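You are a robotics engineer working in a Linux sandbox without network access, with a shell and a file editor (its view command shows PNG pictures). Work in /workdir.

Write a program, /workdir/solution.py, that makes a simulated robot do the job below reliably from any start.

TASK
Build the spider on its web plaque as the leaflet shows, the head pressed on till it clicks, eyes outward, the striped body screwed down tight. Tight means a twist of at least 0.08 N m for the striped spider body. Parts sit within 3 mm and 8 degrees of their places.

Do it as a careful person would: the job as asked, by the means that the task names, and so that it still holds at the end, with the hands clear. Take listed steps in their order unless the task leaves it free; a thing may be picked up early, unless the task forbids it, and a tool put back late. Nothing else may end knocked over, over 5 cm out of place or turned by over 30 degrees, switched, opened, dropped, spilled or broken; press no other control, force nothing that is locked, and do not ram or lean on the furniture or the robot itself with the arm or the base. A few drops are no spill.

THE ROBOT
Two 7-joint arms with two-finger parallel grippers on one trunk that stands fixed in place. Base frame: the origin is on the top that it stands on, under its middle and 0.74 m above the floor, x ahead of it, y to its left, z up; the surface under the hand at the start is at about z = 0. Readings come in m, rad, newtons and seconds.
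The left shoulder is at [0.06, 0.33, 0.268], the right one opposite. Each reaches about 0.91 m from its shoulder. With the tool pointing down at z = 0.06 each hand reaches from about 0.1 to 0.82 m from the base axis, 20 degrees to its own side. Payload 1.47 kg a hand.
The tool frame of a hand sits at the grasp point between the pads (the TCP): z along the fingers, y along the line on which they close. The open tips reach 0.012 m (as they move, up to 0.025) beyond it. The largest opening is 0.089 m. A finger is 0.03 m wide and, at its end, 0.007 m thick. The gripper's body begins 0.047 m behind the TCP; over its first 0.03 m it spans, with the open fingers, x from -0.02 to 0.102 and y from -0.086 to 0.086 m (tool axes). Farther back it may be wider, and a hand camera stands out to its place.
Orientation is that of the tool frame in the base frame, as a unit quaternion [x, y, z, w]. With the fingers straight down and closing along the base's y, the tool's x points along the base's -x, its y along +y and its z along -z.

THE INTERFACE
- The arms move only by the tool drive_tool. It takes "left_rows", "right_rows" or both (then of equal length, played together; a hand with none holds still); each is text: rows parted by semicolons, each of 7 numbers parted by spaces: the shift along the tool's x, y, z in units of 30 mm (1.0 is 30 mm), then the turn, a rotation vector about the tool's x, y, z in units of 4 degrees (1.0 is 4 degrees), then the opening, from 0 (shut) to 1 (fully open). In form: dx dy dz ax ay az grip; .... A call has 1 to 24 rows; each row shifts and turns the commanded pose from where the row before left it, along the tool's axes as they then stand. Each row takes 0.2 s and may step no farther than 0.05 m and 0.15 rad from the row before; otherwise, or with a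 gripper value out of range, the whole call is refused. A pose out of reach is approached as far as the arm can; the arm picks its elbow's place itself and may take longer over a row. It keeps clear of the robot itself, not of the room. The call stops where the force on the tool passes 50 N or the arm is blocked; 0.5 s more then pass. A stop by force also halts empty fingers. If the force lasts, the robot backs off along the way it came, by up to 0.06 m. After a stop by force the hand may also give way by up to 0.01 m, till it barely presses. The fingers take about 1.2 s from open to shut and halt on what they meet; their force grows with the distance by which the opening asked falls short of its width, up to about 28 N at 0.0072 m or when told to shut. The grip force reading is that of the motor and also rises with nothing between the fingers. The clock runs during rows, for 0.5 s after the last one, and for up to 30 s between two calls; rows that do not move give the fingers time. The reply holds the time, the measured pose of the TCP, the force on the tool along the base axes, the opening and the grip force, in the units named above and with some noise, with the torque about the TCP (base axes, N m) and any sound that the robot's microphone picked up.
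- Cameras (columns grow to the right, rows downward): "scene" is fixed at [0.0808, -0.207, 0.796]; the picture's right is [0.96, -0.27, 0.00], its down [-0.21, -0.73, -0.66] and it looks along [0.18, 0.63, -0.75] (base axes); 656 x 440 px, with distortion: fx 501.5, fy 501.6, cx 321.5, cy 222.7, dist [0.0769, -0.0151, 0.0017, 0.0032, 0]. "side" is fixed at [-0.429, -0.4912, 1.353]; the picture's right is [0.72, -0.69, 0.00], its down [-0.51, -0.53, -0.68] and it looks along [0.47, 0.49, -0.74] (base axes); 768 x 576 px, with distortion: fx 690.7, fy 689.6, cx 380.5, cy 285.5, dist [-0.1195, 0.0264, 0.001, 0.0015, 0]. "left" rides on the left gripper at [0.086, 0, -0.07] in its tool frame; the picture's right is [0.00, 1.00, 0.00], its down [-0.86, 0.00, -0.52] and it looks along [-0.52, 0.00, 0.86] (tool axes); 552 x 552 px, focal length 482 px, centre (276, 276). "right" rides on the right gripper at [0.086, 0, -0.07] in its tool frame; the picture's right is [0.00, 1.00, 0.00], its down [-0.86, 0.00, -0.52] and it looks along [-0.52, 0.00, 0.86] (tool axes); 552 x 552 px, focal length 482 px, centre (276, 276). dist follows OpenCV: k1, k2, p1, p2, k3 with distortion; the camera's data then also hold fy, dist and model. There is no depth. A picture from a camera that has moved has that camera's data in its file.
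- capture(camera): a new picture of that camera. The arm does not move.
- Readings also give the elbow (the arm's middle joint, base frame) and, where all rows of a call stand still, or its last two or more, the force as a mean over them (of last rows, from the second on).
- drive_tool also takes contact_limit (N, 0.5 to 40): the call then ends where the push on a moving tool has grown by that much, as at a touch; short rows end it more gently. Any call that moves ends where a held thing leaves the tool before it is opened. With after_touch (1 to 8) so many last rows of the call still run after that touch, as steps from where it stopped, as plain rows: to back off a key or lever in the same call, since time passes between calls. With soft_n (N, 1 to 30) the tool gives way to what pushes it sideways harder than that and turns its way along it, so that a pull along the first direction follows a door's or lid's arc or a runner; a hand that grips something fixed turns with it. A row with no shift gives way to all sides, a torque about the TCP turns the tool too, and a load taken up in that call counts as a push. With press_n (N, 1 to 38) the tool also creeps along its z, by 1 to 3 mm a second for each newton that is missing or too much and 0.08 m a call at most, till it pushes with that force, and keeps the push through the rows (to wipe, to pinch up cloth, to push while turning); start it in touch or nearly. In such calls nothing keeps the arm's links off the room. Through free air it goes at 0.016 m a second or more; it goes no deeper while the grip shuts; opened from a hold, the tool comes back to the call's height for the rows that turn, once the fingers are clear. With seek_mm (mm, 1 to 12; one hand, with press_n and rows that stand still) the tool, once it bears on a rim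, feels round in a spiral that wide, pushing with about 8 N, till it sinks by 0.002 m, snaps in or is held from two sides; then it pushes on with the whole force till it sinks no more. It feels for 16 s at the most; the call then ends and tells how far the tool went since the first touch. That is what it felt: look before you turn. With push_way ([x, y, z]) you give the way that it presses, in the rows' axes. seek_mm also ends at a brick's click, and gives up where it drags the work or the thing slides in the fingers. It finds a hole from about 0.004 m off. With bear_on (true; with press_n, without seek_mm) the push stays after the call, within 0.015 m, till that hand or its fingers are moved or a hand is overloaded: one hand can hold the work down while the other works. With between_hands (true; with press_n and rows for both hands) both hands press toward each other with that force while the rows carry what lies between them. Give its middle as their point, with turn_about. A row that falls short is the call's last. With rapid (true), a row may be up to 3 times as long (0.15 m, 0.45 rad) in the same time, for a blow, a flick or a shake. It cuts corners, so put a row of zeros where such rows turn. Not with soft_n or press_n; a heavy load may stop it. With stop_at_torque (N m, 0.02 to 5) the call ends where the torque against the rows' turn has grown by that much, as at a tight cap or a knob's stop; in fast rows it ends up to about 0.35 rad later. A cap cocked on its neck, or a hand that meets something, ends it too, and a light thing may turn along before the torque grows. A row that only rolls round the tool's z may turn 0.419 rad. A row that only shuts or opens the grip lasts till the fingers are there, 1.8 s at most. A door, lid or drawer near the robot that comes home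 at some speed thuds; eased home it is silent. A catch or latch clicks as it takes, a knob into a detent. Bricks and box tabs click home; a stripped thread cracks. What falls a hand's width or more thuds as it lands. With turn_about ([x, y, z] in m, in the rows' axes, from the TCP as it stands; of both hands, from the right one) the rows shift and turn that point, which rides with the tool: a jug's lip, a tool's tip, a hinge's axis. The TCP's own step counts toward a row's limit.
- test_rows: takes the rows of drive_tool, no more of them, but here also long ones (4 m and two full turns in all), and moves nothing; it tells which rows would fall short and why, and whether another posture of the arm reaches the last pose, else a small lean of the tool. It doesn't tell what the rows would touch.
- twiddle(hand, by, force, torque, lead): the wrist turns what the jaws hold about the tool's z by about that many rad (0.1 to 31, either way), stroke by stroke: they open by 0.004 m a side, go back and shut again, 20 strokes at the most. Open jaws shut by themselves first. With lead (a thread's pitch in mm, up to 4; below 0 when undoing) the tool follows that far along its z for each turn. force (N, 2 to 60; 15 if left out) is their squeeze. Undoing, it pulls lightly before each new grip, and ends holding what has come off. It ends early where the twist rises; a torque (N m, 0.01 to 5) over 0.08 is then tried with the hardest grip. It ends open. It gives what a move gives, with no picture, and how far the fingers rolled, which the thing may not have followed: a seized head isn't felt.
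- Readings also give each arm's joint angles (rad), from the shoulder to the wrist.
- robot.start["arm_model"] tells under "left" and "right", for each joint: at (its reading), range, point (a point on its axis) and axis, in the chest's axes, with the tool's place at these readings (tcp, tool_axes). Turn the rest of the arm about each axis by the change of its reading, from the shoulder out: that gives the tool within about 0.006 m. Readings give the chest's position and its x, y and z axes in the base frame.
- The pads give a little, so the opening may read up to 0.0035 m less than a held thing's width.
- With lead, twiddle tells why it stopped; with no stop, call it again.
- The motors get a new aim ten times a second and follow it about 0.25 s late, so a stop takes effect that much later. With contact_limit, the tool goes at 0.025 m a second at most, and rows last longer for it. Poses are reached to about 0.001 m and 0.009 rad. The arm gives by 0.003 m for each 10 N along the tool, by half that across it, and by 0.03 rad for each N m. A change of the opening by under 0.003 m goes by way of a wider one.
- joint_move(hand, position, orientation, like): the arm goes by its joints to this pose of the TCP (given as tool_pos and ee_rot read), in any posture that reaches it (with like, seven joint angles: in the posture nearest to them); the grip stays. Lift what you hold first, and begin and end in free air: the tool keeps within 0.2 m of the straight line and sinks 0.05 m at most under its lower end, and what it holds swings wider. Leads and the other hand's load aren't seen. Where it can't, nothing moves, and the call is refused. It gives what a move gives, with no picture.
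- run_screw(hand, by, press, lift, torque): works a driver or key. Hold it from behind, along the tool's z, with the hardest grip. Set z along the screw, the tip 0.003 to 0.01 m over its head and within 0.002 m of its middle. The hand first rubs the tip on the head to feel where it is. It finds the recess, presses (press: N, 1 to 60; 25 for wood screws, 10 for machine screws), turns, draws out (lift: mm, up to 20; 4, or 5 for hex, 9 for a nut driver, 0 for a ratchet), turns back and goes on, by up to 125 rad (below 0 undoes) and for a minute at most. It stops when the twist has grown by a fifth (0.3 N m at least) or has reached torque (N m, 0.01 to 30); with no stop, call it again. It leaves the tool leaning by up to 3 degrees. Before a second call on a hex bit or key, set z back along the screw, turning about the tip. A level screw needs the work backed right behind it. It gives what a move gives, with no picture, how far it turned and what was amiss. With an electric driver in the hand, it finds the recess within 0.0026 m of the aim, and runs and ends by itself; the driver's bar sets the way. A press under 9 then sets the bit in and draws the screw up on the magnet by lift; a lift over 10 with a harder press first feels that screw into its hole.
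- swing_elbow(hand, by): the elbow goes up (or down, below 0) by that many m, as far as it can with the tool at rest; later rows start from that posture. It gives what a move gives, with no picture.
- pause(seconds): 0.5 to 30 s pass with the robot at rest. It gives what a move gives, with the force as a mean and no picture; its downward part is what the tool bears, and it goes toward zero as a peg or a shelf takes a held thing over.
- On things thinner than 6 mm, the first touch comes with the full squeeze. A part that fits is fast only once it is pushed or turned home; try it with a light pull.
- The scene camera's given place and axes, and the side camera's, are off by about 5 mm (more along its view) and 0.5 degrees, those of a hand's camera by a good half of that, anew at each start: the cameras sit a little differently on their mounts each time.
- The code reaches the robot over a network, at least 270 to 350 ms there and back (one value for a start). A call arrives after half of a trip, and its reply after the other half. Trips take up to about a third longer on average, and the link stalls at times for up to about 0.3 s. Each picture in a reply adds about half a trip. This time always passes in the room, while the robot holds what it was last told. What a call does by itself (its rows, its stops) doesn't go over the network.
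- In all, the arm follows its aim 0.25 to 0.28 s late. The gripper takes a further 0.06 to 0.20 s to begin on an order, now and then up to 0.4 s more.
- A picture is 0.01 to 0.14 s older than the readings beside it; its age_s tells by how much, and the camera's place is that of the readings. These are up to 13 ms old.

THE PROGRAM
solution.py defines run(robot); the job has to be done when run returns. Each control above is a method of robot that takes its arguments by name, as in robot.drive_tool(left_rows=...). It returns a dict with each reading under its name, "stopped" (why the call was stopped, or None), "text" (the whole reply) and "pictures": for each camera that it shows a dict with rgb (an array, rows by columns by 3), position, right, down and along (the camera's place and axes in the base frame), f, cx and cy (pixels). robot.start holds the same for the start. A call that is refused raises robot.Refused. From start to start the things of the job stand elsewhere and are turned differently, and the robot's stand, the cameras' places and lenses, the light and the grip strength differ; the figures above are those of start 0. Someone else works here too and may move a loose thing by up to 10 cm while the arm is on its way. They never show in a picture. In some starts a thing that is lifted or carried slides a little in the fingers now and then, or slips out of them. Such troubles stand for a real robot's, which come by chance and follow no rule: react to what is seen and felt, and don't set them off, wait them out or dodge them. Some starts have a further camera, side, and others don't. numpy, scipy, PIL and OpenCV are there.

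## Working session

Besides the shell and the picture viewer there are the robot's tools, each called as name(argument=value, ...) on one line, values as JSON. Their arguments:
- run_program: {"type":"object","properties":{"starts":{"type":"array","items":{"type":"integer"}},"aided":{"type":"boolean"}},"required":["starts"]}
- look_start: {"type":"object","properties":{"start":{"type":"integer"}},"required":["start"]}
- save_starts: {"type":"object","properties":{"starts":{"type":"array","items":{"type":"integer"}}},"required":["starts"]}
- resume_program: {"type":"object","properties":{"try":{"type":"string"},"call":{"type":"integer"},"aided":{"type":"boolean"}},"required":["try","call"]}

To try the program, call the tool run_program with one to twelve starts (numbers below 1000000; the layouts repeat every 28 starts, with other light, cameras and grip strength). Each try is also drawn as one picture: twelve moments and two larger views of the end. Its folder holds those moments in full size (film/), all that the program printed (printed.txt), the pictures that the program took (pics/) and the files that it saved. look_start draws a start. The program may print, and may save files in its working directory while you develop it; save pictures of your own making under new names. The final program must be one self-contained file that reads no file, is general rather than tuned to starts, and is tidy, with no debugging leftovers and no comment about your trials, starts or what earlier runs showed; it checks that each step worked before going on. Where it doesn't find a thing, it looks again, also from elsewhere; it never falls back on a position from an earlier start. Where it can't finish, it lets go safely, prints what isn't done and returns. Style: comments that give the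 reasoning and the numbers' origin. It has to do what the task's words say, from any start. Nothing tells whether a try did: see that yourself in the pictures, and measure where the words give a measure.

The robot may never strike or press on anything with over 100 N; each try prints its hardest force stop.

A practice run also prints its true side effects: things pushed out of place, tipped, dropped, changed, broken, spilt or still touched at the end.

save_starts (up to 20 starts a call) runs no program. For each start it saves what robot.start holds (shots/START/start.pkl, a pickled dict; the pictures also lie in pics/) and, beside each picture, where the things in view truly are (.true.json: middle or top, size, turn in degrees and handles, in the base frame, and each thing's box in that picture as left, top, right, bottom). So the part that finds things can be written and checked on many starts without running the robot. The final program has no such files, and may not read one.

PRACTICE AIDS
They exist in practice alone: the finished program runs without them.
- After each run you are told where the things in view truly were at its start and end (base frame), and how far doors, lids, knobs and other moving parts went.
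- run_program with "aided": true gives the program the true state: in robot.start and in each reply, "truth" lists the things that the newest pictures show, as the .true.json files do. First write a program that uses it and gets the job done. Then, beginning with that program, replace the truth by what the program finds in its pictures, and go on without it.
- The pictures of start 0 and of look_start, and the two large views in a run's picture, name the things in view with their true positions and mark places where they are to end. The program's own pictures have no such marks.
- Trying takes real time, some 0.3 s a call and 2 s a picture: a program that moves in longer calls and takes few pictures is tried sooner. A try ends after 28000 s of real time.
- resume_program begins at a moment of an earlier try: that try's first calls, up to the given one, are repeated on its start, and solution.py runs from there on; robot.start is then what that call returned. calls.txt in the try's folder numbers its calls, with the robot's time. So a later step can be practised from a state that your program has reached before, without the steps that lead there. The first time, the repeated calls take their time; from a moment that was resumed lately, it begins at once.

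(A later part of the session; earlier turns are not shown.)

```bash
cd /workdir; cat src/10_kin.py; cat dev/ed.py
```

```text
# ---------------------------------------------------------------------------------------------------------------
# The arms: kinematics, shape and clearance
# ---------------------------------------------------------------------------------------------------------------

# robot.start["arm_model"] turned back to zero readings, from the shoulder: the arm then points straight up, and its
# joints turn about z and y by turns.  The left arm is the right one's mirror image, so its z joints count backward.
JOINT_POINTS = np.array([[0, 0, 0], [0, 0, 0], [0, 0, .293], [.0525, 0, .293],
                         [-.025, 0, .6355], [-.025, 0, .6355], [-.101, 0, .7325]])
TOOL_AT_ZERO = pose((-.101, 0, .8824), (0, 0, np.pi))
JOINT_LOW = np.array([-3.054, -2.024, -3.054, -0.052, -3.054, -1.658, -3.054])
JOINT_HIGH = np.array([3.054, 2.059, 3.054, 3.159, 3.054, 3.106, 3.054])
SHOULDER = {"left": np.array([.06, .33, .268]), "right": np.array([.06, -.33, .268])}
SIDE = {"left": 1.0, "right": -1.0}

# The left arm's links at zero readings as capsules (link, end, end, radius), matched to its outline in the fixed
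# cameras' pictures to about 10 mm.  The column (links 0 and 1) is shaped as test_rows has it: the robot keeps its
# hand SELF_MARGIN away from these.
SELF_MARGIN = 12 * MM
LINK_CAPSULES = [
    (0, (.017, 0, -.26), (.017, 0, -.198), .058), (0, (.009, .003, -.19), (.009, .003, -.12), .054),
    (0, (-.028, 0, -.26), (-.028, 0, -.197), .056), (0, (-.003, 0, -.19), (-.003, 0, -.133), .053),
    (0, (-.05, 0, -.237), (-.087, 0, -.237), .024),
    (1, (.007, 0, -.085), (.006, 0, -.006), .048), (1, (0, -.04, 0), (0, -.04, 0), .048),
    (2, (0, -.08, 0), (0, -.08, .10), .047), (2, (0, -.04, .115), (0, 0, .13), .047),
    (2, (0, 0, .17), (0, 0, .17), .046), (3, (.01, 0, .215), (.0525, -.01, .293), .047),
    (3, (.0525, .04, .293), (.0525, .04, .293), .046), (4, (.0525, .08, .293), (-.02, .075, .39), .044),
    (4, (-.025, .035, .395), (-.025, 0, .40), .044), (4, (-.025, 0, .44), (-.025, 0, .475), .042),
    (5, (-.025, 0, .505), (-.025, 0, .505), .041), (5, (-.025, .04, .54), (-.025, .065, .575), .028),
    (5, (-.025, .065, .605), (-.025, .063, .6355), .033), (6, (-.025, .035, .6355), (-.025, 0, .6355), .04),
    (6, (-.063, 0, .648), (-.063, 0, .648), .042), (6, (-.101, 0, .625), (-.101, 0, .715), .04)]
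# The mast between the arms and its foot, in the base frame, from the same pictures.
MAST_CAPSULES = [((0, 0, .02), (0, 0, .05), .052), ((-.07, 0, .095), (.055, 0, .095), .035),
                 ((0, 0, .1), (-.16, 0, .72), .024), ((-.16, -.04, .8), (-.16, .04, .8), .08)]
# The leaflet is an A3 sheet that leans back on a stand: 0.265 high, so its top is 0.134 behind its foot.
LEAFLET_WIDTH, LEAFLET_HEIGHT, LEAFLET_SLOPE = 0.42, 0.265, 0.134 / 0.265
# Things are reckoned as rows of spheres (x, y, z, radius) where clearances are worked out.
NOTHING = np.zeros((0, 4))


def beads(a, b, radius, spacing=0.9):
    """A capsule as a row of spheres."""
    count = int(np.ceil(np.linalg.norm(np.subtract(a, b)) / (spacing * radius))) + 1
    return np.c_[np.linspace(a, b, count), np.full(count, radius)]


def fingertip(gap):
    """How far the tips reach beyond the TCP: 25 mm when nearly shut, 12 mm when open, on the links' arc."""
    return np.interp(gap, [0, .027, .045, .06, .075, .089], [.025, .025, .0238, .0215, .0178, .012])


def hand_spheres(gap):
    """The gripper at this opening as spheres in the tool frame, measured with the other hand's camera."""
    tip = fingertip(gap)
    knuckle_y = np.interp(gap, [0, .027, .089], [.042, .055, .077])
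    knuckle_z = np.interp(gap, [0, .027, .089], [-.04, -.046, -.067])
    out = [beads((0, 0, -.17), (0, 0, -.15), .04), (.089, 0, -.08, .02),
           beads((.066, 0, -.098), (.04, 0, -.115), .012, 2), beads((-.042, 0, -.092), (-.042, 0, -.106), .021)]
    for s in (-1, 1):
        pad = s * gap / 2
        out += [(0, s * .016, -.13, .036), (0, s * .022, -.1, .033), (0, s * .028, -.068, .028),
                (0, s * knuckle_y, knuckle_z, .012), (0, pad + s * .008, tip - .044, .014)]
        for x in (-.0105, 0, .0105):
            out += [(x, pad + s * .003, tip - .0045, .0048), (x * .8, pad + s * .006, tip - .015, .007),
                    (x * .8, pad + s * .006, tip - .028, .007)]
    return np.vstack(out)


def about(axis, angle):
    """Rotation matrices about z (axis 2) or y (axis 1) for an array of angles."""
    i, j = (0, 1) if axis == 2 else (2, 0)
    R = np.zeros(angle.shape + (3, 3))
    R[..., axis, axis] = 1
    R[..., i, i] = R[..., j, j] = np.cos(angle)
    R[..., j, i] = np.sin(angle)
    R[..., i, j] = -R[..., j, i]
    return R


class Chain:
    """Kinematics of one arm, for many postures at once."""

    def __init__(self, hand):
        self.shoulder = SHOULDER[hand]
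        self.signs = np.array([-SIDE[hand], 1] * 3 + [-SIDE[hand]])
        rows = [(*bead, k) for k, a, b, r in LINK_CAPSULES for bead in beads(a, b, r, 0.5 if k < 3 else 0.9)]
        foot = [(.05 * np.cos(a), .05 * np.sin(a), -.268, .013, 0) for a in np.arange(16) * np.pi / 8]
        self.links = np.array(foot + rows) * [1, SIDE[hand], 1, 1, 1]

    def frames(self, q):
        """Rotation and shift of links 0 to 7 away from their places at zero readings."""
        q = np.atleast_2d(q) * self.signs
        R, t = [np.tile(np.eye(3), (len(q), 1, 1))], [np.tile(self.shoulder, (len(q), 1))]
        for i, point in enumerate(JOINT_POINTS):
            R.append(R[-1] @ about(1 if i % 2 else 2, q[:, i]))
            t.append(t[-1] + (R[-2] - R[-1]) @ point)
        return np.stack(R, 1), np.stack(t, 1)

    def tool(self, q):
        R, t = self.frames(q)
        T = np.eye(4)
        T[:3, :3], T[:3, 3] = R[0, 7], t[0, 7]
        return T @ TOOL_AT_ZERO

    def spheres(self, q, in_hand):
        """Centres, radii and link numbers of the arm's spheres and of those given in the tool frame."""
        R, t = self.frames(q)
        hand = np.c_[apply(TOOL_AT_ZERO, in_hand[:, :3]), in_hand[:, 3], np.full(len(in_hand), 7)]
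        table = np.vstack([self.links, hand])
        link = table[:, 4].astype(int)
        centres = [table[link == k, :3] @ R[:, k].transpose(0, 2, 1) + t[:, k, None] for k in range(8)]
        return np.concatenate(centres, 1), table[:, 3], link

    def postures(self, T, rolls=None):
        """All postures that reach T, for a list of angles of joint 7.

        Joint 7 fixes the wrist's centre and joint 6's axis.  The wrist's distance from the shoulder gives the elbow's
        bend.  The forearm lies on a cone round that line and is square to joint 6's axis: two ways at most.  The
        shoulder has two ways to hold each of them.
        """
        rolls = np.arange(-3.0, 3.01, 0.04) if rolls is None else np.atleast_1d(rolls)
        R7 = T[:3, :3] @ TOOL_AT_ZERO[:3, :3].T
        R6 = R7 @ about(2, -rolls * self.signs[6])
        flange = T[:3, 3] + R7 @ (JOINT_POINTS[6] - TOOL_AT_ZERO[:3, 3])
        wrist = flange + R6 @ (JOINT_POINTS[5] - JOINT_POINTS[6]) - self.shoulder
        upper, fore = JOINT_POINTS[3], JOINT_POINTS[4] - JOINT_POINTS[3]
        a, b = np.linalg.norm(upper), np.linalg.norm(fore)
        bend = (np.sum(wrist ** 2, 1) - a * a - b * b) / (2 * a * b)
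        q4 = np.arccos(np.clip(bend, -1, 1)) + np.arctan2(upper[0], upper[2]) - np.arctan2(fore[0], fore[2])
        R34 = about(1, q4)
        line = unit(np.einsum("nji,j->ni", R34, upper) + fore)          # shoulder to wrist, in link 4's axes
        u, axis6 = unit(wrist), R6[:, :, 1]
        along = np.sum(axis6 * u, 1)
        e1 = unit(axis6 - along[:, None] * u)
        e2 = np.cross(u, e1)
        c = -line[:, 2] * along / np.maximum(np.abs(line[:, 0]) * np.sqrt(np.maximum(1 - along ** 2, 0)), 1e-9)
        valid = (np.abs(bend) <= 1) & (np.abs(c) <= 1)
        out = []
        for way in (-1, 1):
            side = c[:, None] * e1 + way * np.sqrt(np.maximum(1 - c * c, 0))[:, None] * e2
            z4 = line[:, 2:] * u + np.abs(line[:, :1]) * side
            x4 = unit((u - line[:, 2:] * z4) * np.sign(line[:, :1]))
            R4 = np.stack([x4, np.cross(z4, x4), z4], 2)
            W, S = R4.transpose(0, 2, 1) @ R6, R4 @ R34.transpose(0, 2, 1)
            q5, q6 = np.arctan2(-W[:, 0, 1], W[:, 1, 1]), np.arctan2(-W[:, 2, 0], W[:, 2, 2])
            for s in (-1, 1):
                q = np.c_[np.arctan2(s * S[:, 1, 2], s * S[:, 0, 2]), s * np.arccos(np.clip(S[:, 2, 2], -1, 1)),
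                          np.arctan2(s * S[:, 2, 1], -s * S[:, 2, 0]), q4, q5, q6, rolls * self.signs[6]]
                out.append((q * self.signs)[valid])
        q = np.vstack(out)
        return q[joint_room(q) > 0]

    def follow(self, q, T, steps=4):
        """The postures on the way from q to the pose T by least joint motion, as the robot's own rows go."""
        q, way = np.array(q, float), []
        start = self.tool(q)
        D = inverse(start) @ T
        for k in range(1, steps + 1):
            aim = start @ pose(D[:3, 3] * k / steps, turn_of(D) * k / steps)
            for _ in range(3):
                R, t = self.frames(q)
                now = self.tool(q)
                axes = np.array([R[0, i][:, 1 if i % 2 else 2] for i in range(7)]) * self.signs[:, None]
                points = np.einsum("nij,nj->ni", R[0, :7], JOINT_POINTS) + t[0, :7]
                J = np.c_[np.cross(axes, now[:3, 3] - points), 0.3 * axes].T
                error = np.r_[aim[:3, 3] - now[:3, 3], 0.3 * turn_of(aim @ inverse(now))]
                q = q + J.T @ np.linalg.solve(J @ J.T + 1e-5 * np.eye(6), error)
            way.append(q)
        return np.array(way) if gap_between(self.tool(q), T)[0] < MM else None


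def joint_room(q):
    """How far each posture's tightest joint is from its end."""
    q = np.atleast_2d(q)
    return np.minimum(q - JOINT_LOW, JOINT_HIGH - q).min(1)


def nearest(centres, radii, others, other_radii):
    """Least distance between two sets of spheres, for each posture."""
    square = (np.sum(centres ** 2, -1)[..., None] + np.sum(others ** 2, -1)[..., None, :]
              - 2 * centres @ np.swapaxes(others, -1, -2))
    return (np.sqrt(np.maximum(square, 0)) - radii[:, None] - np.asarray(other_radii)).min((1, 2))


class Room:
    """What an arm has to keep clear of, as far as it has been seen."""

    def __init__(self):
        self.wall = np.inf            # y of the wall at the table's left end
        self.front = np.inf           # x of the wall behind the leaflets
        self.leaflets = []            # poses: the middle of the lower edge, with x pointing behind the sheet
        self.things = NOTHING
        self.mast = np.vstack([beads(a, b, r) for a, b, r in MAST_CAPSULES])

    def free(self, points):
        """How far each point is from the walls and the leaflets."""
        d = np.minimum(self.wall - points[..., 1], self.front - points[..., 0])
        for leaflet in self.leaflets:
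            x, y, z = np.moveaxis(apply(inverse(leaflet), points), -1, 0)
            ahead = np.maximum((LEAFLET_SLOPE * z - x) / np.hypot(1, LEAFLET_SLOPE), z - LEAFLET_HEIGHT)
            beside = np.abs(y) - LEAFLET_WIDTH / 2
            d = np.minimum(d, np.where((ahead > 0) & (beside > 0), np.hypot(ahead, beside), np.maximum(ahead, beside)))
        return d

    def distance(self, centres, radii, floor=0.0):
        """For each posture, the spheres' least distance from a level floor and from the room (known to 5 mm)."""
        return (np.minimum(self.free(centres) - 5 * MM, centres[..., 2] - floor) - radii).min(-1)

    def hides(self, eye, points):
        """Whether a wall, a leaflet or the robot's foot stands between the eye and each point."""
        way = np.linspace(np.broadcast_to(eye, np.shape(points)), points, 30)
        hidden = self.free(way) < 0
        for x, y, top in [(0, 0, 0.12)] + list(SHOULDER.values()):
            hidden |= (np.hypot(way[..., 0] - x, way[..., 1] - y) < 0.055) & (way[..., 2] < top + 0.05)
        return hidden.any(0)
class F:
    def __init__(s,name): import glob; s.p=glob.glob(f'/workdir/src/{name}*')[0]; s.s=open(s.p).read()
    def rep(s,a,b):
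        assert s.s.count(a)==1,(s.s.count(a),a); s.s=s.s.replace(a,b); return s
    def between(s,a,b,new):
        i=s.s.index(a); j=s.s.index(b,i); s.s=s.s[:i]+new+s.s[j:]; return s
    def __enter__(s): return s
    def __exit__(s,t,*a):
        if t is None: open(s.p,'w').write(s.s)
```

```bash
cd /workdir; cat src/70_build.py; cat src/01_log.py
```

```text
# ---------------------------------------------------------------------------------------------------------------
# The job
# ---------------------------------------------------------------------------------------------------------------

# A part is measured in the hand this high over its seat: lower down, the grey hub behind it would blur its outline.
HOVER = 0.05
# How far above its seat each part begins to enter, and the push that takes it home (the head clicks at about 14 N).
ENTRY = {"short": HUB_Z - WEB_Z, "long": HUB_Z - WEB_Z, "head": HUB_Z - WEB_Z, "body": STUD_Z - BOSS_Z}
PUSH = {"short": 6, "long": 6, "head": 20, "body": 5}
# The body drops over its stud till this much is left for the thread.  It is tightened to well over the 0.08 N m asked.
THREAD, TWIST = 4.5 * MM, 0.24
# The last turning goes in steps of this angle: as the arm gives 0.03 rad for each N m, a step against the thread's end
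# adds 0.5 N m at most.  A push keeps the plaque from turning on the table; much more of it would make the pads of a
# weak grip slide down the body.
NUDGE, HOLD_DOWN = 0.015, 14
# The job has some 25 steps when all goes well.  A part is given up after so many vain tries to take it.
MAX_STEPS, MAX_TRIES = 70, 9


# The ways in and out: for a pose at which the hand works, the one from which it comes and any to which it leaves.

def over(T):
    return [shift(z=HOVER) @ T]


def back_and_up(T):
    return [T @ shift(z=-HOVER), shift(z=HOVER) @ T]


def back_only(T):
    """Close by the column, there is just room to lift a part off the table and draw it out along the fingers."""
    return [shift(z=0.01) @ T @ shift(z=-0.04), shift(z=0.012) @ T]


class Builder:
    """The left arm builds the spider; the kit lies before it, mostly out of the right arm's reach."""

    def __init__(self, robot):
        self.room = Room()
        self.arm, self.idle = Arm(robot, "left", self.room), Arm(robot, "right", self.room)
        self.arm.other, self.idle.other = self.idle, self.arm
        self.sight = Sight(robot, self.arm, self.room)
        self.kind, self.held = None, None         # what is in the hand, and its pose in the tool frame
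        self.refusals = 0                         # how often it would not go into its place when held as it is
        self.detours = 0                          # how often the present part has been put down and taken anew
        self.lost = None                          # where a part was when it went missing
        self.turned = 0.0                         # how far the body has been turned
        self.tight = 0.0                          # the twist that the body has been felt to bear
        self.surveyed = self.clicked = self.legs_checked = False

    # Holding

    def hold(self, kind, held):
        """Note what is in the hand.  It counts as lost once the fingers have shut to half their present gap."""
        self.kind, self.held = kind, held
        self.arm.load = NOTHING if kind is None else SHAPES[kind].spheres_at(held)
        self.arm.least_gap = -np.inf if kind is None else 0.5 * self.arm.gap

    def let_go(self, gap):
        self.hold(None, None)
        self.arm.grip(gap)

    def measure_hold(self, view):
        """See how the part sits in the fingers: it may have turned as they shut, or slid since."""
        T, share = fit_held(self.kind, view, self.held)
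        log("hold", self.kind, change_between(view.tool @ self.held, T, SHAPES[self.kind].pivot) * np.r_[[1000] * 3, [1 / DEG] * 3], share, self.arm.gap, view=view, kind=self.kind, T=T)
        if share < 0.3:
            self.refusals += 1
            raise Setback("it does not sit in the fingers as it should")
        self.hold(self.kind, inverse(view.tool) @ T)

    def rise(self):
        """Up from among the things on the table, or back along the fingers if there is no room above."""
        arm = self.arm
        spheres = np.vstack([hand_spheres(arm.gap), arm.load])
        short = TRAVEL_FLOOR + 0.012 - (apply(arm.tool, spheres[:, :3])[:, 2] - spheres[:, 3]).min()
        if short > 0.005:
            ways = [shift(z=short) @ arm.tool, arm.tool @ shift(z=-short)]
            free = [T for T in ways if arm.clear_to(T, margin=0, things=NOTHING, floor=-1) is not None]
            arm.move((free or ways[1:])[0], step=0.015)

    # Taking a part

    def at_seat(self, kind):
        """How clearances are reckoned on the plaque.  The spheres stand 2 mm proud of the legs' flat sides."""
        return dict(gap=RELEASE[kind], margin=-3 * MM, things=self.sight.things(), load=NOTHING, floor=WEB_Z + 4 * MM)

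    def seat_poses(self, number, held):
        """Tool poses that put a part that is held so into this seat; the body goes on any way round."""
        kind, seat = SEATS[number]
        turns = range(0, 360, 30) if kind == "body" else (0,)
        return [(0, self.sight.plaque @ seat @ spin(z=a * DEG) @ inverse(held)) for a in turns]

    def seat_strains(self, number, held):
        """The arm's strain at this seat with its wrist bent forward and backward; infinite if it is out of reach."""
        arm, how, strains = self.arm, self.at_seat(SEATS[number][0]), [np.inf, np.inf]
        for k, only in enumerate(([0, np.inf], [np.inf, 0])):
            poses = [(np.array(only), T) for _, T in self.seat_poses(number, held)]
            for q, T in islice(arm.ways_in(poses, over, **how), 2):
                low = arm.clear_to(T, q, **how)
                if low is not None:       # a way that only just clears the column is gone if the part shifts a little
                    slack = arm.slack(low, how["gap"], 0, things=NOTHING, load=NOTHING, floor=-1)[0]
                    strains[k] = min(strains[k], strain(q)[0] + 400 * max(0.01 - slack, 0))
        return np.array(strains)

    def choose(self, kind):
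        """A loose part of this kind whose pose is sure.  One that has fallen on the plaque comes first."""
        sight = self.sight
        for distance in (0.42, 0.3, 0.24, None):      # while there is none, the table is searched from ever nearer
            tried = []
            while True:
                parts = [p for p in sight.loose if p.kind == kind and p not in tried]
                if not parts or len(tried) == 6:
                    break
                part = max(parts, key=lambda p: min(p.share, 0.6) - 0.05 * len(p.failed)
                           + 0.2 * (sight.on_plaque(p.centre) and p.share > LIKELY[kind])
                           - 0.05 * np.linalg.norm(p.centre - self.arm.tool[:3, 3]))
                likely = part.share > LIKELY[kind]
                if sight.examine(part):
                    return part
                tried.append(part)
                if likely and part not in sight.loose:
                    sight.search(part.centre, 0.36, radius=0.2)
            if distance:
                sight.tumbled.add(kind)
                sight.search(sight.plaque[:3, 3], distance)
        raise Trouble(f"no {NAMES[kind]} is to be found")

    def grasp_poses(self, part, number, how):
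        """The tool poses at which a part might be taken, each with its cost and its grasp."""
        arm, kind = self.arm, part.kind
        hand, things = hand_spheres(how["gap"]), how["things"]
        column = arm.chain.spheres(arm.q, hand)
        column = np.c_[column[0][0], column[1]][column[2] == 0]
        seat_costs, out = {}, []
        for grasp in GRASPS[kind] + ([] if kind in SOCKETS else plain_grasps(kind, part.T)):
            T = part.T @ grasp.at
            centres = apply(T, hand[:, :3])[None]
            if (slant(T) > 66 * DEG or self.room.distance(centres, hand[:, 3], how["floor"]) < how["margin"]
                    or nearest(centres, hand[:, 3], column[:, :3], column[:, 3]) < SELF_MARGIN
                    or nearest(centres, hand[:, 3], things[:, :3], things[:, 3]) < how["margin"]):
                continue
            # If it cannot go straight to its seat, the part is stood up on a free spot and taken anew.
            rest = min([cost for cost, _ in islice(restings(kind, inverse(grasp.held)), 2)], default=30)
            after = np.full(2, DETOUR * (1 + self.detours) + rest)
            if grasp.direct and kind == SEATS[number][0]:
                key = grasp.held.round(6).tobytes()
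                if key not in seat_costs:
                    seat_costs[key] = self.seat_strains(number, inverse(grasp.held))
                after = np.minimum(after, seat_costs[key] + 5 * slant(grasp.held))
            failures = sum(gap_between(T, other)[1] < 25 * DEG for other in part.failed)
            crowded = 8 * self.sight.clutter(T, how["gap"]) if slant(T) > 32 * DEG else 0
            out += [(grasp.cost + 4 * slant(T) + after + 6 * failures + crowded, T, grasp)] * int(failures < 3)
        return out

    def fetch(self, part, number):
        """Take a part and lift it."""
        arm, sight, kind = self.arm, self.sight, part.kind
        if len(part.failed) >= MAX_TRIES:
            raise Trouble(f"a {NAMES[kind]} cannot be taken from where it is")
        things = sight.things(but=part)
        # First with room to spare; then with ever less, for a part that stands close by something.
        for opening, margin, around in ((OPEN[kind], 2.5 * MM, back_and_up), (OPEN[kind] - 4 * MM, 0, back_only),
                                        (RELEASE[kind] + 3 * MM, -2 * MM, back_and_up)):
            floor = WEB_Z * sight.on_plaque(part.centre) + (1 if kind == "head" else 2.5) * MM - margin
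            how = dict(gap=opening, margin=margin, things=things, floor=floor)
            poses = self.grasp_poses(part, number, how)
            if abs(arm.opening * FULL_GAP - opening) > MM:
                arm.grip(opening)
            T = arm.enter([p[:2] for p in poses], around, **how)
            if T is not None:
                break
        else:
            part.failed.append(np.eye(4))
            raise Setback("there is no way to it")
        grasp = next(p[2] for p in poses if p[1] is T)
        view = sight.look()
        spread = STANDING[kind] if lean(part.T) < 0.3 else [.002] * 3 + [.05] * 3
        seen, share = best_fit(kind, [view], [part.T], spread, sight.mounted())
        seen = grounded(kind, view, seen)
        log("fetch", kind, six(part.T), "slant", slant(T) / DEG, "grasp", six(grasp.held), "q", arm.q, "change", six(inverse(part.T) @ seen), share, view=view, kind=kind, T=seen)
        if share < 0.35:
            part.failed.append(T)
            raise Setback("it is not where it was")
        part.T, T = seen, seen @ grasp.at
        part.failed.append(T)
        if arm.move(T, step=0.01, contact_limit=5):
            arm.settle(T, within=1.2 * MM if grasp.cost < 6 else 0.5 * MM)
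        if gap_between(arm.tool, T)[0] > 3.5 * MM:
            log("short", six(inverse(T) @ arm.tool))
            arm.move(around(arm.tool)[0])
            raise Setback("the fingers do not get to it")
        arm.grip(0)
        log("shut", arm.gap, six(inverse(T) @ arm.tool), arm.force)
        # The pads give by up to 3.5 mm, and a part that is held askew is wider.
        if not -3.5 * MM < arm.gap - grasp.width < 7 * MM + (grasp.width == 2 * KNEE_RADIUS) * 4 * MM:
            arm.grip(opening)
            arm.move(around(arm.tool)[0])
            raise Setback("the fingers missed it")
        sight.loose.remove(part)
        self.room.things = sight.things()
        off = (inverse(arm.tool) @ T)[:3, 3] * [1, 0, 1]      # along y, the pads have centred it
        self.hold(kind, shift(*off) @ inverse(grasp.held))
        self.refusals = 0 if grasp.direct and kind == SEATS[number][0] and arm.gap < grasp.width + 2.5 * MM else 2
        arm.move(around(arm.tool)[1], step=0.015)

    # Standing it up on the table

    def free_spots(self):
        """The best few bare places on the table, well clear of the robot's foot, the wall and the leaflet."""
        sight, things = self.sight, self.sight.things()
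        cells = TABLE[::3, ::3].reshape(-1, 3)
        room = ndimage.distance_transform_edt(ndimage.binary_closing(sight.bare))[::3, ::3].ravel() * CELL
        room = np.minimum(room, 0.06)
        room = np.minimum(room, np.linalg.norm(cells[:, None, :2] - things[:, :2], axis=2).min(1) - 0.01)
        room = np.minimum(room, np.linalg.norm(cells - sight.plaque[:3, 3], axis=1) - WEB_RADIUS)
        reach = np.linalg.norm((cells - SHOULDER["left"])[:, :2], axis=1)
        # Near the column, the mast, the wall or a leaflet, and far out, the hand can only come from a few sides.
        cramped = np.maximum.reduce([0.27 - reach, reach - 0.55, 0.2 - np.linalg.norm(cells, axis=1), 0.1 - cells[:, 0],
                                     0.085 - self.room.free(cells), 0.13 - (self.room.wall - cells[:, 1]), 0 * reach])
        cost = 150 * (0.06 - room) + 100 * cramped + 4 * np.linalg.norm(cells - sight.plaque[:3, 3], axis=1)
        spots = []
        for i in np.argsort(cost):
            if room[i] > 0.025 and len(spots) < 6 and all(np.linalg.norm(cells[i] - c) > 0.05 for _, c in spots):
                spots.append((cost[i], cells[i]))
        return spots

    def standing_poses(self, spots, turns=range(0, 360, 30)):
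        """Tool poses that stand the held part on these spots, or turn it as far toward upright as the hand can.

        A leg that would fall over sideways is laid down instead.  What cannot be stood up is left with its top
        pointing away from the arm: the hand can then take it from there and stand it up.
        """
        kind, now, out = self.kind, self.arm.tool @ self.held, []
        rests = [rest for tool in (self.arm.tool, DOWN) for rest in restings(kind, self.held, tool)]
        if kind in SOCKETS:
            rests = [(cost, T) for cost, T in rests if abs(T[2, 1]) < 0.15]
            if lean(now) > 0.15:
                rests.append((15, on_table(kind, raised(now, now[:3, 1] * np.sign(now[2, 1])))))
        for (extra, T), (cost, spot), a in product(rests, spots, turns):
            there = shift(*spot) @ spin(z=a * DEG) @ T
            tool = there @ inverse(self.held)
            inward = 1 - there[:3, 2] @ unit((spot - SHOULDER["left"]) * [1, 1, 0])
            crowded = 8 * self.sight.clutter(tool, OPEN[kind])
            out.append((cost + extra + 3 * lean(T) + 5 * inward * (lean(T) > 35 * DEG) + crowded, tool))
        return out

    def set_down(self):
        """Stand the held part on a free spot, from where it can be taken as it should."""
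        arm, sight, kind = self.arm, self.sight, self.kind
        how = dict(gap=OPEN[kind], margin=-MM, things=sight.things(), load=NOTHING)
        spots = self.free_spots()
        for _ in range(3):
            T = arm.enter(self.standing_poses(spots), lambda T: back_and_up(T)[::-1], **how)
            if T is None:
                raise Setback("there is no room to put it down")
            spot = apply(T @ self.held, SHAPES[kind].pivot) * [1, 1, 0]
            self.refusals = 2
            try:
                self.measure_hold(sight.look())
< truncated lines 263-360 >
...[1000] * 3, [1 / DEG] * 3], share, view=view, kind=kind, T=T)
        return off, share

    def sits(self, view, number, least=0.4, within=2.6 * MM, turn=7 * DEG):
        """Whether a part sits in its place, a little inside the 3 mm and 8 degrees that are allowed.

        Where this view leaves a doubt, the part is looked at closely from two other sides.
        """
        sight, (kind, seat) = self.sight, SEATS[number]
        for attempt in range(3):
            place = sight.plaque @ seat @ shift(*SHAPES[kind].pivot)
            if attempt:
                view = sight.look_at(place[:3, 3], 0.2, (heading(place) + 0.3 + 1.9 * attempt,))
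            off, share = self.seat_error(view, number)
            if share > least and np.linalg.norm(off[:3]) < within and np.linalg.norm(off[3:]) < turn:
                return True
        return False

    def check(self, view, numbers):
        """See that these parts sit in their places.  Any that do not, and that can come off, count as loose again."""
        for number in numbers:
            kind, seat = SEATS[number]
            if not self.sits(view, number) and (kind != "head" or not self.clicked):
                self.sight.seated.remove(number)
                self.lost = apply(self.sight.plaque @ seat, SHAPES[kind].pivot)

    def straighten(self):
        """See that the head's eyes look outward.  It has play on its peg, so it can be turned where it sits."""
        arm, sight = self.arm, self.sight
        for _ in range(3):
            seat = sight.plaque @ HEAD_SEAT
            view = sight.look_at(apply(seat, SHAPES["head"].pivot), 0.18, (heading(seat) + np.pi,))
            off, share = self.seat_error(view, 0)
            if share < 0.4 or abs(off[5]) < 4 * DEG or not self.clicked:
                break
            crooked = sight.plaque @ HEAD_SEAT @ spin(z=off[5])
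            poses = [(4 * slant(T), T) for T in (crooked @ grasp.at for grasp in GRASPS["head"] if grasp.direct)]
            T = arm.enter(poses, over, **self.at_seat("head"))
            if T is None:
                break
            if arm.move(T, step=0.01, contact_limit=4):
                arm.settle(T)
                arm.grip(0)
                arm.move(crooked @ spin(z=-off[5]) @ inverse(crooked) @ arm.aim)
                log("straightened", off[5] / DEG, arm.gap, arm.force, arm.read("ft_torque"))
                arm.grip(RELEASE["head"])
            arm.move(shift(z=HOVER) @ arm.tool, step=0.01)
        self.check(view, [0])

    # Screwing the body down

    def screwed(self, T, angle):
        """The pose T turned about the stud, clockwise as seen from above."""
        stud = shift(*apply(self.sight.plaque, BODY_SEAT[:3, 3]))
        return stud @ spin(z=-angle) @ inverse(stud) @ T

    def turning_room(self, way, how, q=None):
        """How far the hand can turn this way about the stud, from the posture q or from here."""
        q = self.arm.q if q is None else q
        T, angle = shift(*self.arm.bias) @ self.arm.chain.tool(q), 0.0
        while angle < 4.7:
            q = self.arm.clear_to(self.screwed(T, way * (angle + 0.3)), q, **how)
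            if q is None or abs(q[6]) > JOINT_HIGH[6] - 0.15 or joint_room(q)[0] < 0.1:
                break
            angle += 0.3
        return angle

    def turn(self, pitch, angle, step, rest=0, **how):
        """Turn the hand, which is round the body, about the stud; then rest for some rows.  False if stopped."""
        T, count = self.around_body(0, pitch), max(int(np.ceil(abs(angle) / step - 1e-6)), 1)
        D = inverse(T) @ self.screwed(T, angle / count)
        rows = [np.r_[D[:3, 3] / ROW_SHIFT, turn_of(D) / ROW_TURN, self.arm.opening]] * count + self.arm.still(rest)
        if "press_n" in how:
            how["push_way"] = (-T[2, :3]).tolist()
        for first in range(0, len(rows), 24):
            self.arm.drive(rows[first:first + 24], **how)
            if self.arm.halted:
                return False
        return True

    def twist(self):
        """The torque about the stud with which the body resists."""
        lever = self.arm.tool[:3, 3] - self.sight.plaque[:3, 3]
        return self.arm.read("ft_torque")[2] + np.cross(lever * [1, 1, 0], self.arm.force)[2]

    def tighten(self, pitch, room):
        """Turn on in small steps till the wrist's sensor reads the full twist twice.  Gives that twist, or 0.

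        A stop by torque does not do for the end, as the hand then turns back a little.
        """
        arm, readings = self.arm, [0.0]
        for _ in range(int(min(room, 0.9) / NUDGE)):
            self.turn(pitch, NUDGE * (readings[-1] < TWIST), NUDGE, rest=2, press_n=HOLD_DOWN)
            readings.append(self.twist())
            log("tighten", readings[-1], arm.read("ft_torque"), arm.force, arm.q[6], arm.tool[2, 3])
            if arm.tool[2, 3] < self.around_body(0, pitch)[2, 3] - 5 * MM:
                break                     # the fingers have slid down toward the legs, and have to take hold anew
            if readings[-2] >= TWIST and readings[-1] > 0.7 * TWIST:
                return min(readings[-2:])
        return 0.0

    def around_body(self, yaw, pitch):
        """The tool's pose with the fingers round the body, when that is halfway down its thread."""
        middle = self.sight.plaque @ BODY_SEAT @ shift(z=THREAD / 2 + SHAPES["body"].pivot[2])
        return middle @ spin(z=yaw) @ spin(y=pitch) @ shift(z=RISE["body"]) @ DOWN

    def screwing_ways(self, how):
        """Postures over the body from which it can be turned in long strokes, the best first, each with its pitch.

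        Near the column, the elbow cannot bend enough for an upright hand; it then has to lean.
        """
        arm, ways = self.arm, []
        for pitch in np.array([0, 12, -12, 24, -24]) * DEG:
            poses = [(0, self.around_body(a * DEG, pitch)) for a in range(0, 360, 30)]
            for q, T in islice(arm.ways_in(poses, over, **how), 3):
                low = arm.clear_to(T, q, **how)
                room = 0 if low is None else sum(self.turning_room(way, how, low) for way in (-1, 1))
                ways += [(min(room, 3) - 2 * abs(pitch) - 0.2 * strain(q)[0], q, pitch)] * (room > 0.8)
            if max([way[0] for way in ways], default=0) > 2.6:
                break
        return [way[1:] for way in sorted(ways, key=lambda way: -way[0])]

    def strokes(self, pitch, how):
        """Turn the body stroke by stroke, pressing so that the plaque stays put, till the twist rises."""
        arm, sight = self.arm, self.sight

        def around_body():
            return self.around_body(heading(inverse(sight.plaque) @ arm.tool) + np.pi, pitch)

        if not arm.move(around_body(), step=0.01, contact_limit=5):
            raise Setback("the fingers do not get round the body")
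        while not self.tight:
            if self.turned > 45:          # the thread has three turns, which is 19 rad
                raise Trouble("the body does not get tight")
            self.turn(pitch, -self.turning_room(-1, how), 0.14)
            if not sight.track_plaque(sight.look()):
                raise Setback("the plaque is not where it was")
            arm.settle(around_body())
            stroke = self.turning_room(1, how)
            if stroke < 0.5:
                raise Setback("there is no room to turn the hand")
            arm.grip(0)
            if abs(arm.gap - WIDTH["body"]) > 5 * MM:
                raise Trouble("the body is not on its stud")
            self.turned += stroke
            # Slow rows, as a stop takes effect a quarter of a second late.
            if not self.turn(pitch, stroke, 0.1, press_n=0.7 * HOLD_DOWN, stop_at_torque=0.55 * TWIST):
                self.tight = self.tighten(pitch, self.turning_room(1, how))
            log("stroke", stroke, pitch, self.twist(), arm.force, arm.tool[:3, 3], arm.q)
            # Once it lets go the hand springs down by some mm, and there wide fingers would push the knees outward.
            arm.grip(WIDTH["body"] + 4 * MM)
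            arm.settle(around_body(), tries=1)
            arm.grip(RELEASE["body"])

    def screw(self):
        """Screw the body down tight."""
        arm, sight = self.arm, self.sight
        how = dict(self.at_seat("body"), things=NOTHING, margin=5 * MM)
        arm.grip(OPEN["body"])
        pitch = next((pitch for q, pitch in self.screwing_ways(how) if arm.travel(q)), None)
        if pitch is None:
            raise Setback("there is no way to the body")
        if not sight.track_plaque(sight.look()):
            sight.locate_plaque()
            raise Setback("the plaque is not where it was")
        try:
            self.strokes(pitch, how)
        finally:
            arm.grip(RELEASE["body"])
            arm.move(shift(z=HOVER) @ arm.tool, step=0.01)

    def press_home(self, number):
        """Push a leg back into its socket by the knee, with the fingers shut."""
        arm, (kind, seat) = self.arm, SEATS[number]
        arm.grip(0)
        # First the tips stop 4 mm short of the knee's top.  They go on to 4 mm past it, as the arm gives 3 mm to 10 N.
        short = shift(z=RISE[kind] - fingertip(0) - KNEE_RADIUS - 4 * MM)
        poses = [self.sight.plaque @ seat @ grasp.held @ short for grasp in GRASPS[kind] if grasp.direct]
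        T = arm.enter([(4 * slant(T), T) for T in poses], over, **dict(self.at_seat(kind), gap=0))
        if T is not None:
            arm.move(T, step=0.01, contact_limit=3)
            arm.move(shift(z=-8 * MM) @ T, step=MM, contact_limit=10)
            log("pressed home", number, six(inverse(T) @ arm.tool), arm.force)
            arm.move(shift(z=HOVER) @ arm.tool, step=0.01)

    def finish(self):
        """Press home any leg that the turning fingers have tipped, and see that everything sits in its place."""
        sight = self.sight
        view = sight.locate_plaque()
        for number in list(sight.seated):
            if SEATS[number][0] not in SOCKETS:
                home = self.sits(view, number)
            else:                         # a tipped leg still fits its outline fairly well, so the test is strict
                home = self.sits(view, number, least=0.7, within=1.5 * MM, turn=5 * DEG)
                if not home:
                    self.press_home(number)
                    home = self.sits(sight.locate_plaque(), number)
            if not home:
                sight.seated.remove(number)
        if len(sight.seated) < len(SEATS):
            raise Trouble("not every part is seen to sit in its place")

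    # The order of things

    def step(self):
        """Do what comes next.  True once the job is done."""
        sight = self.sight
        number = next((i for i in range(len(SEATS)) if i not in sight.seated), None)
        if not self.surveyed:
            self.idle.go([(0, shift(0.3, SHOULDER["right"][1], 0.36) @ DOWN)])      # aside, before its own shoulder
            self.arm.grip(OPEN["short"])
            sight.survey()
            self.surveyed = True
        elif self.lost is not None:
            near, self.lost = self.lost, None
            self.arm.grip(OPEN["short"])
            sight.search(near, 0.3, radius=0.35)
        elif self.tight:
            self.finish()
            return True
        elif number is None:
            self.screw()
        elif self.kind is None:
            if number == BODY and not self.legs_checked:      # the body will cover their hips
                self.check(sight.locate_plaque(), list(sight.seated))
                self.legs_checked = len(sight.seated) == BODY
            else:
                self.fetch(self.choose(SEATS[number][0]), number)
        elif self.refusals < 2 and self.kind == SEATS[number][0]:
            self.put_on(number)
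        else:
            self.set_down()
        return False

    def build(self):
        """Step after step; after a setback, the next step goes by how things stand then."""
        for _ in range(MAX_STEPS):
            try:
                self.rise()
                if self.step():
                    return
            except Slipped:
                log("SLIPPED", self.kind, self.arm.tool[:3, 3])
                print(f"The {NAMES[self.kind]} slipped out of the fingers; looking for it.")
                self.lost = self.arm.tool[:3, 3]
                self.sight.tumbled.add(self.kind)
                self.hold(None, None)
            except (Setback, self.arm.robot.Refused) as why:
                log("SETBACK", why)
                print(f"Trying again, as {why}.")
        raise Trouble("too much went wrong")

    def withdraw(self):
        """Put down whatever is in the hand, and take the hand clear."""
        arm = self.arm
        if self.kind is not None:
            with suppress(Setback, arm.robot.Refused):
                self.rise()
                self.set_down()
        holding = self.kind is not None and arm.gap >= arm.least_gap
        self.hold(None, None)
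        if holding:                       # no free spot is within reach, so it is lowered where it is
            arm.move(shift(z=-arm.tool[2, 3]) @ arm.tool, step=5 * MM, contact_limit=2)
        if arm.opening == 0:
            arm.grip(arm.gap + 0.012)
        self.rise()


def run(robot):
    builder = Builder(robot)
    try:
        builder.build()
        print(f"The spider is built.  Its body bore a twist of {builder.tight:.2f} N m.")
    except Exception as why:              # whatever the cause, the hand has to let go safely
        missing = [NAMES[kind] for i, (kind, _) in enumerate(SEATS) if i not in builder.sight.seated]
        print(f"Not done: {why}.  Not in place: {', '.join(missing) or 'nothing'}.",
              "The body is tight." if builder.tight else "The body is not screwed tight.")
        import traceback; log(traceback.format_exc())  # log
    builder.withdraw()


import pickle, time as _time
np.set_printoptions(precision=3, suppress=True, linewidth=200)
_T0 = _time.time()
_N = [0]
def six(T): return np.r_[T[:3, 3] * 1000, turn_of(T) / DEG].round(1)
def log(*words, **data):
    with open("log.txt", "a") as f:
        if data:
            view = data.get("view")
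            if view is not None:
                data["view"] = dict(picture=view.picture, gap=view.gap, correction=inverse(view.given) @ view.camera)
            with open("data.pkl", "ab") as g:
                pickle.dump((words[0], data), g)
            words = (f"[{_N[0]}]",) + words
            _N[0] += 1
        print(f"{_time.time() - _T0:5.0f}", *[round(w, 3) if isinstance(w, float) else w for w in words], file=f)
def log_reply(reply, arm):
    extra = [l for l in reply["text"].splitlines() if not l.startswith(("time", "left_", "right_", "chest", "left joints allow", "right joints allow", "head pan"))]
    if extra or reply["stopped"]:
        log("  reply", reply["time"], reply["stopped"], "|".join(extra)[:330], arm.tool[:3, 3], arm.force, arm.gap, arm.q.round(2))
```

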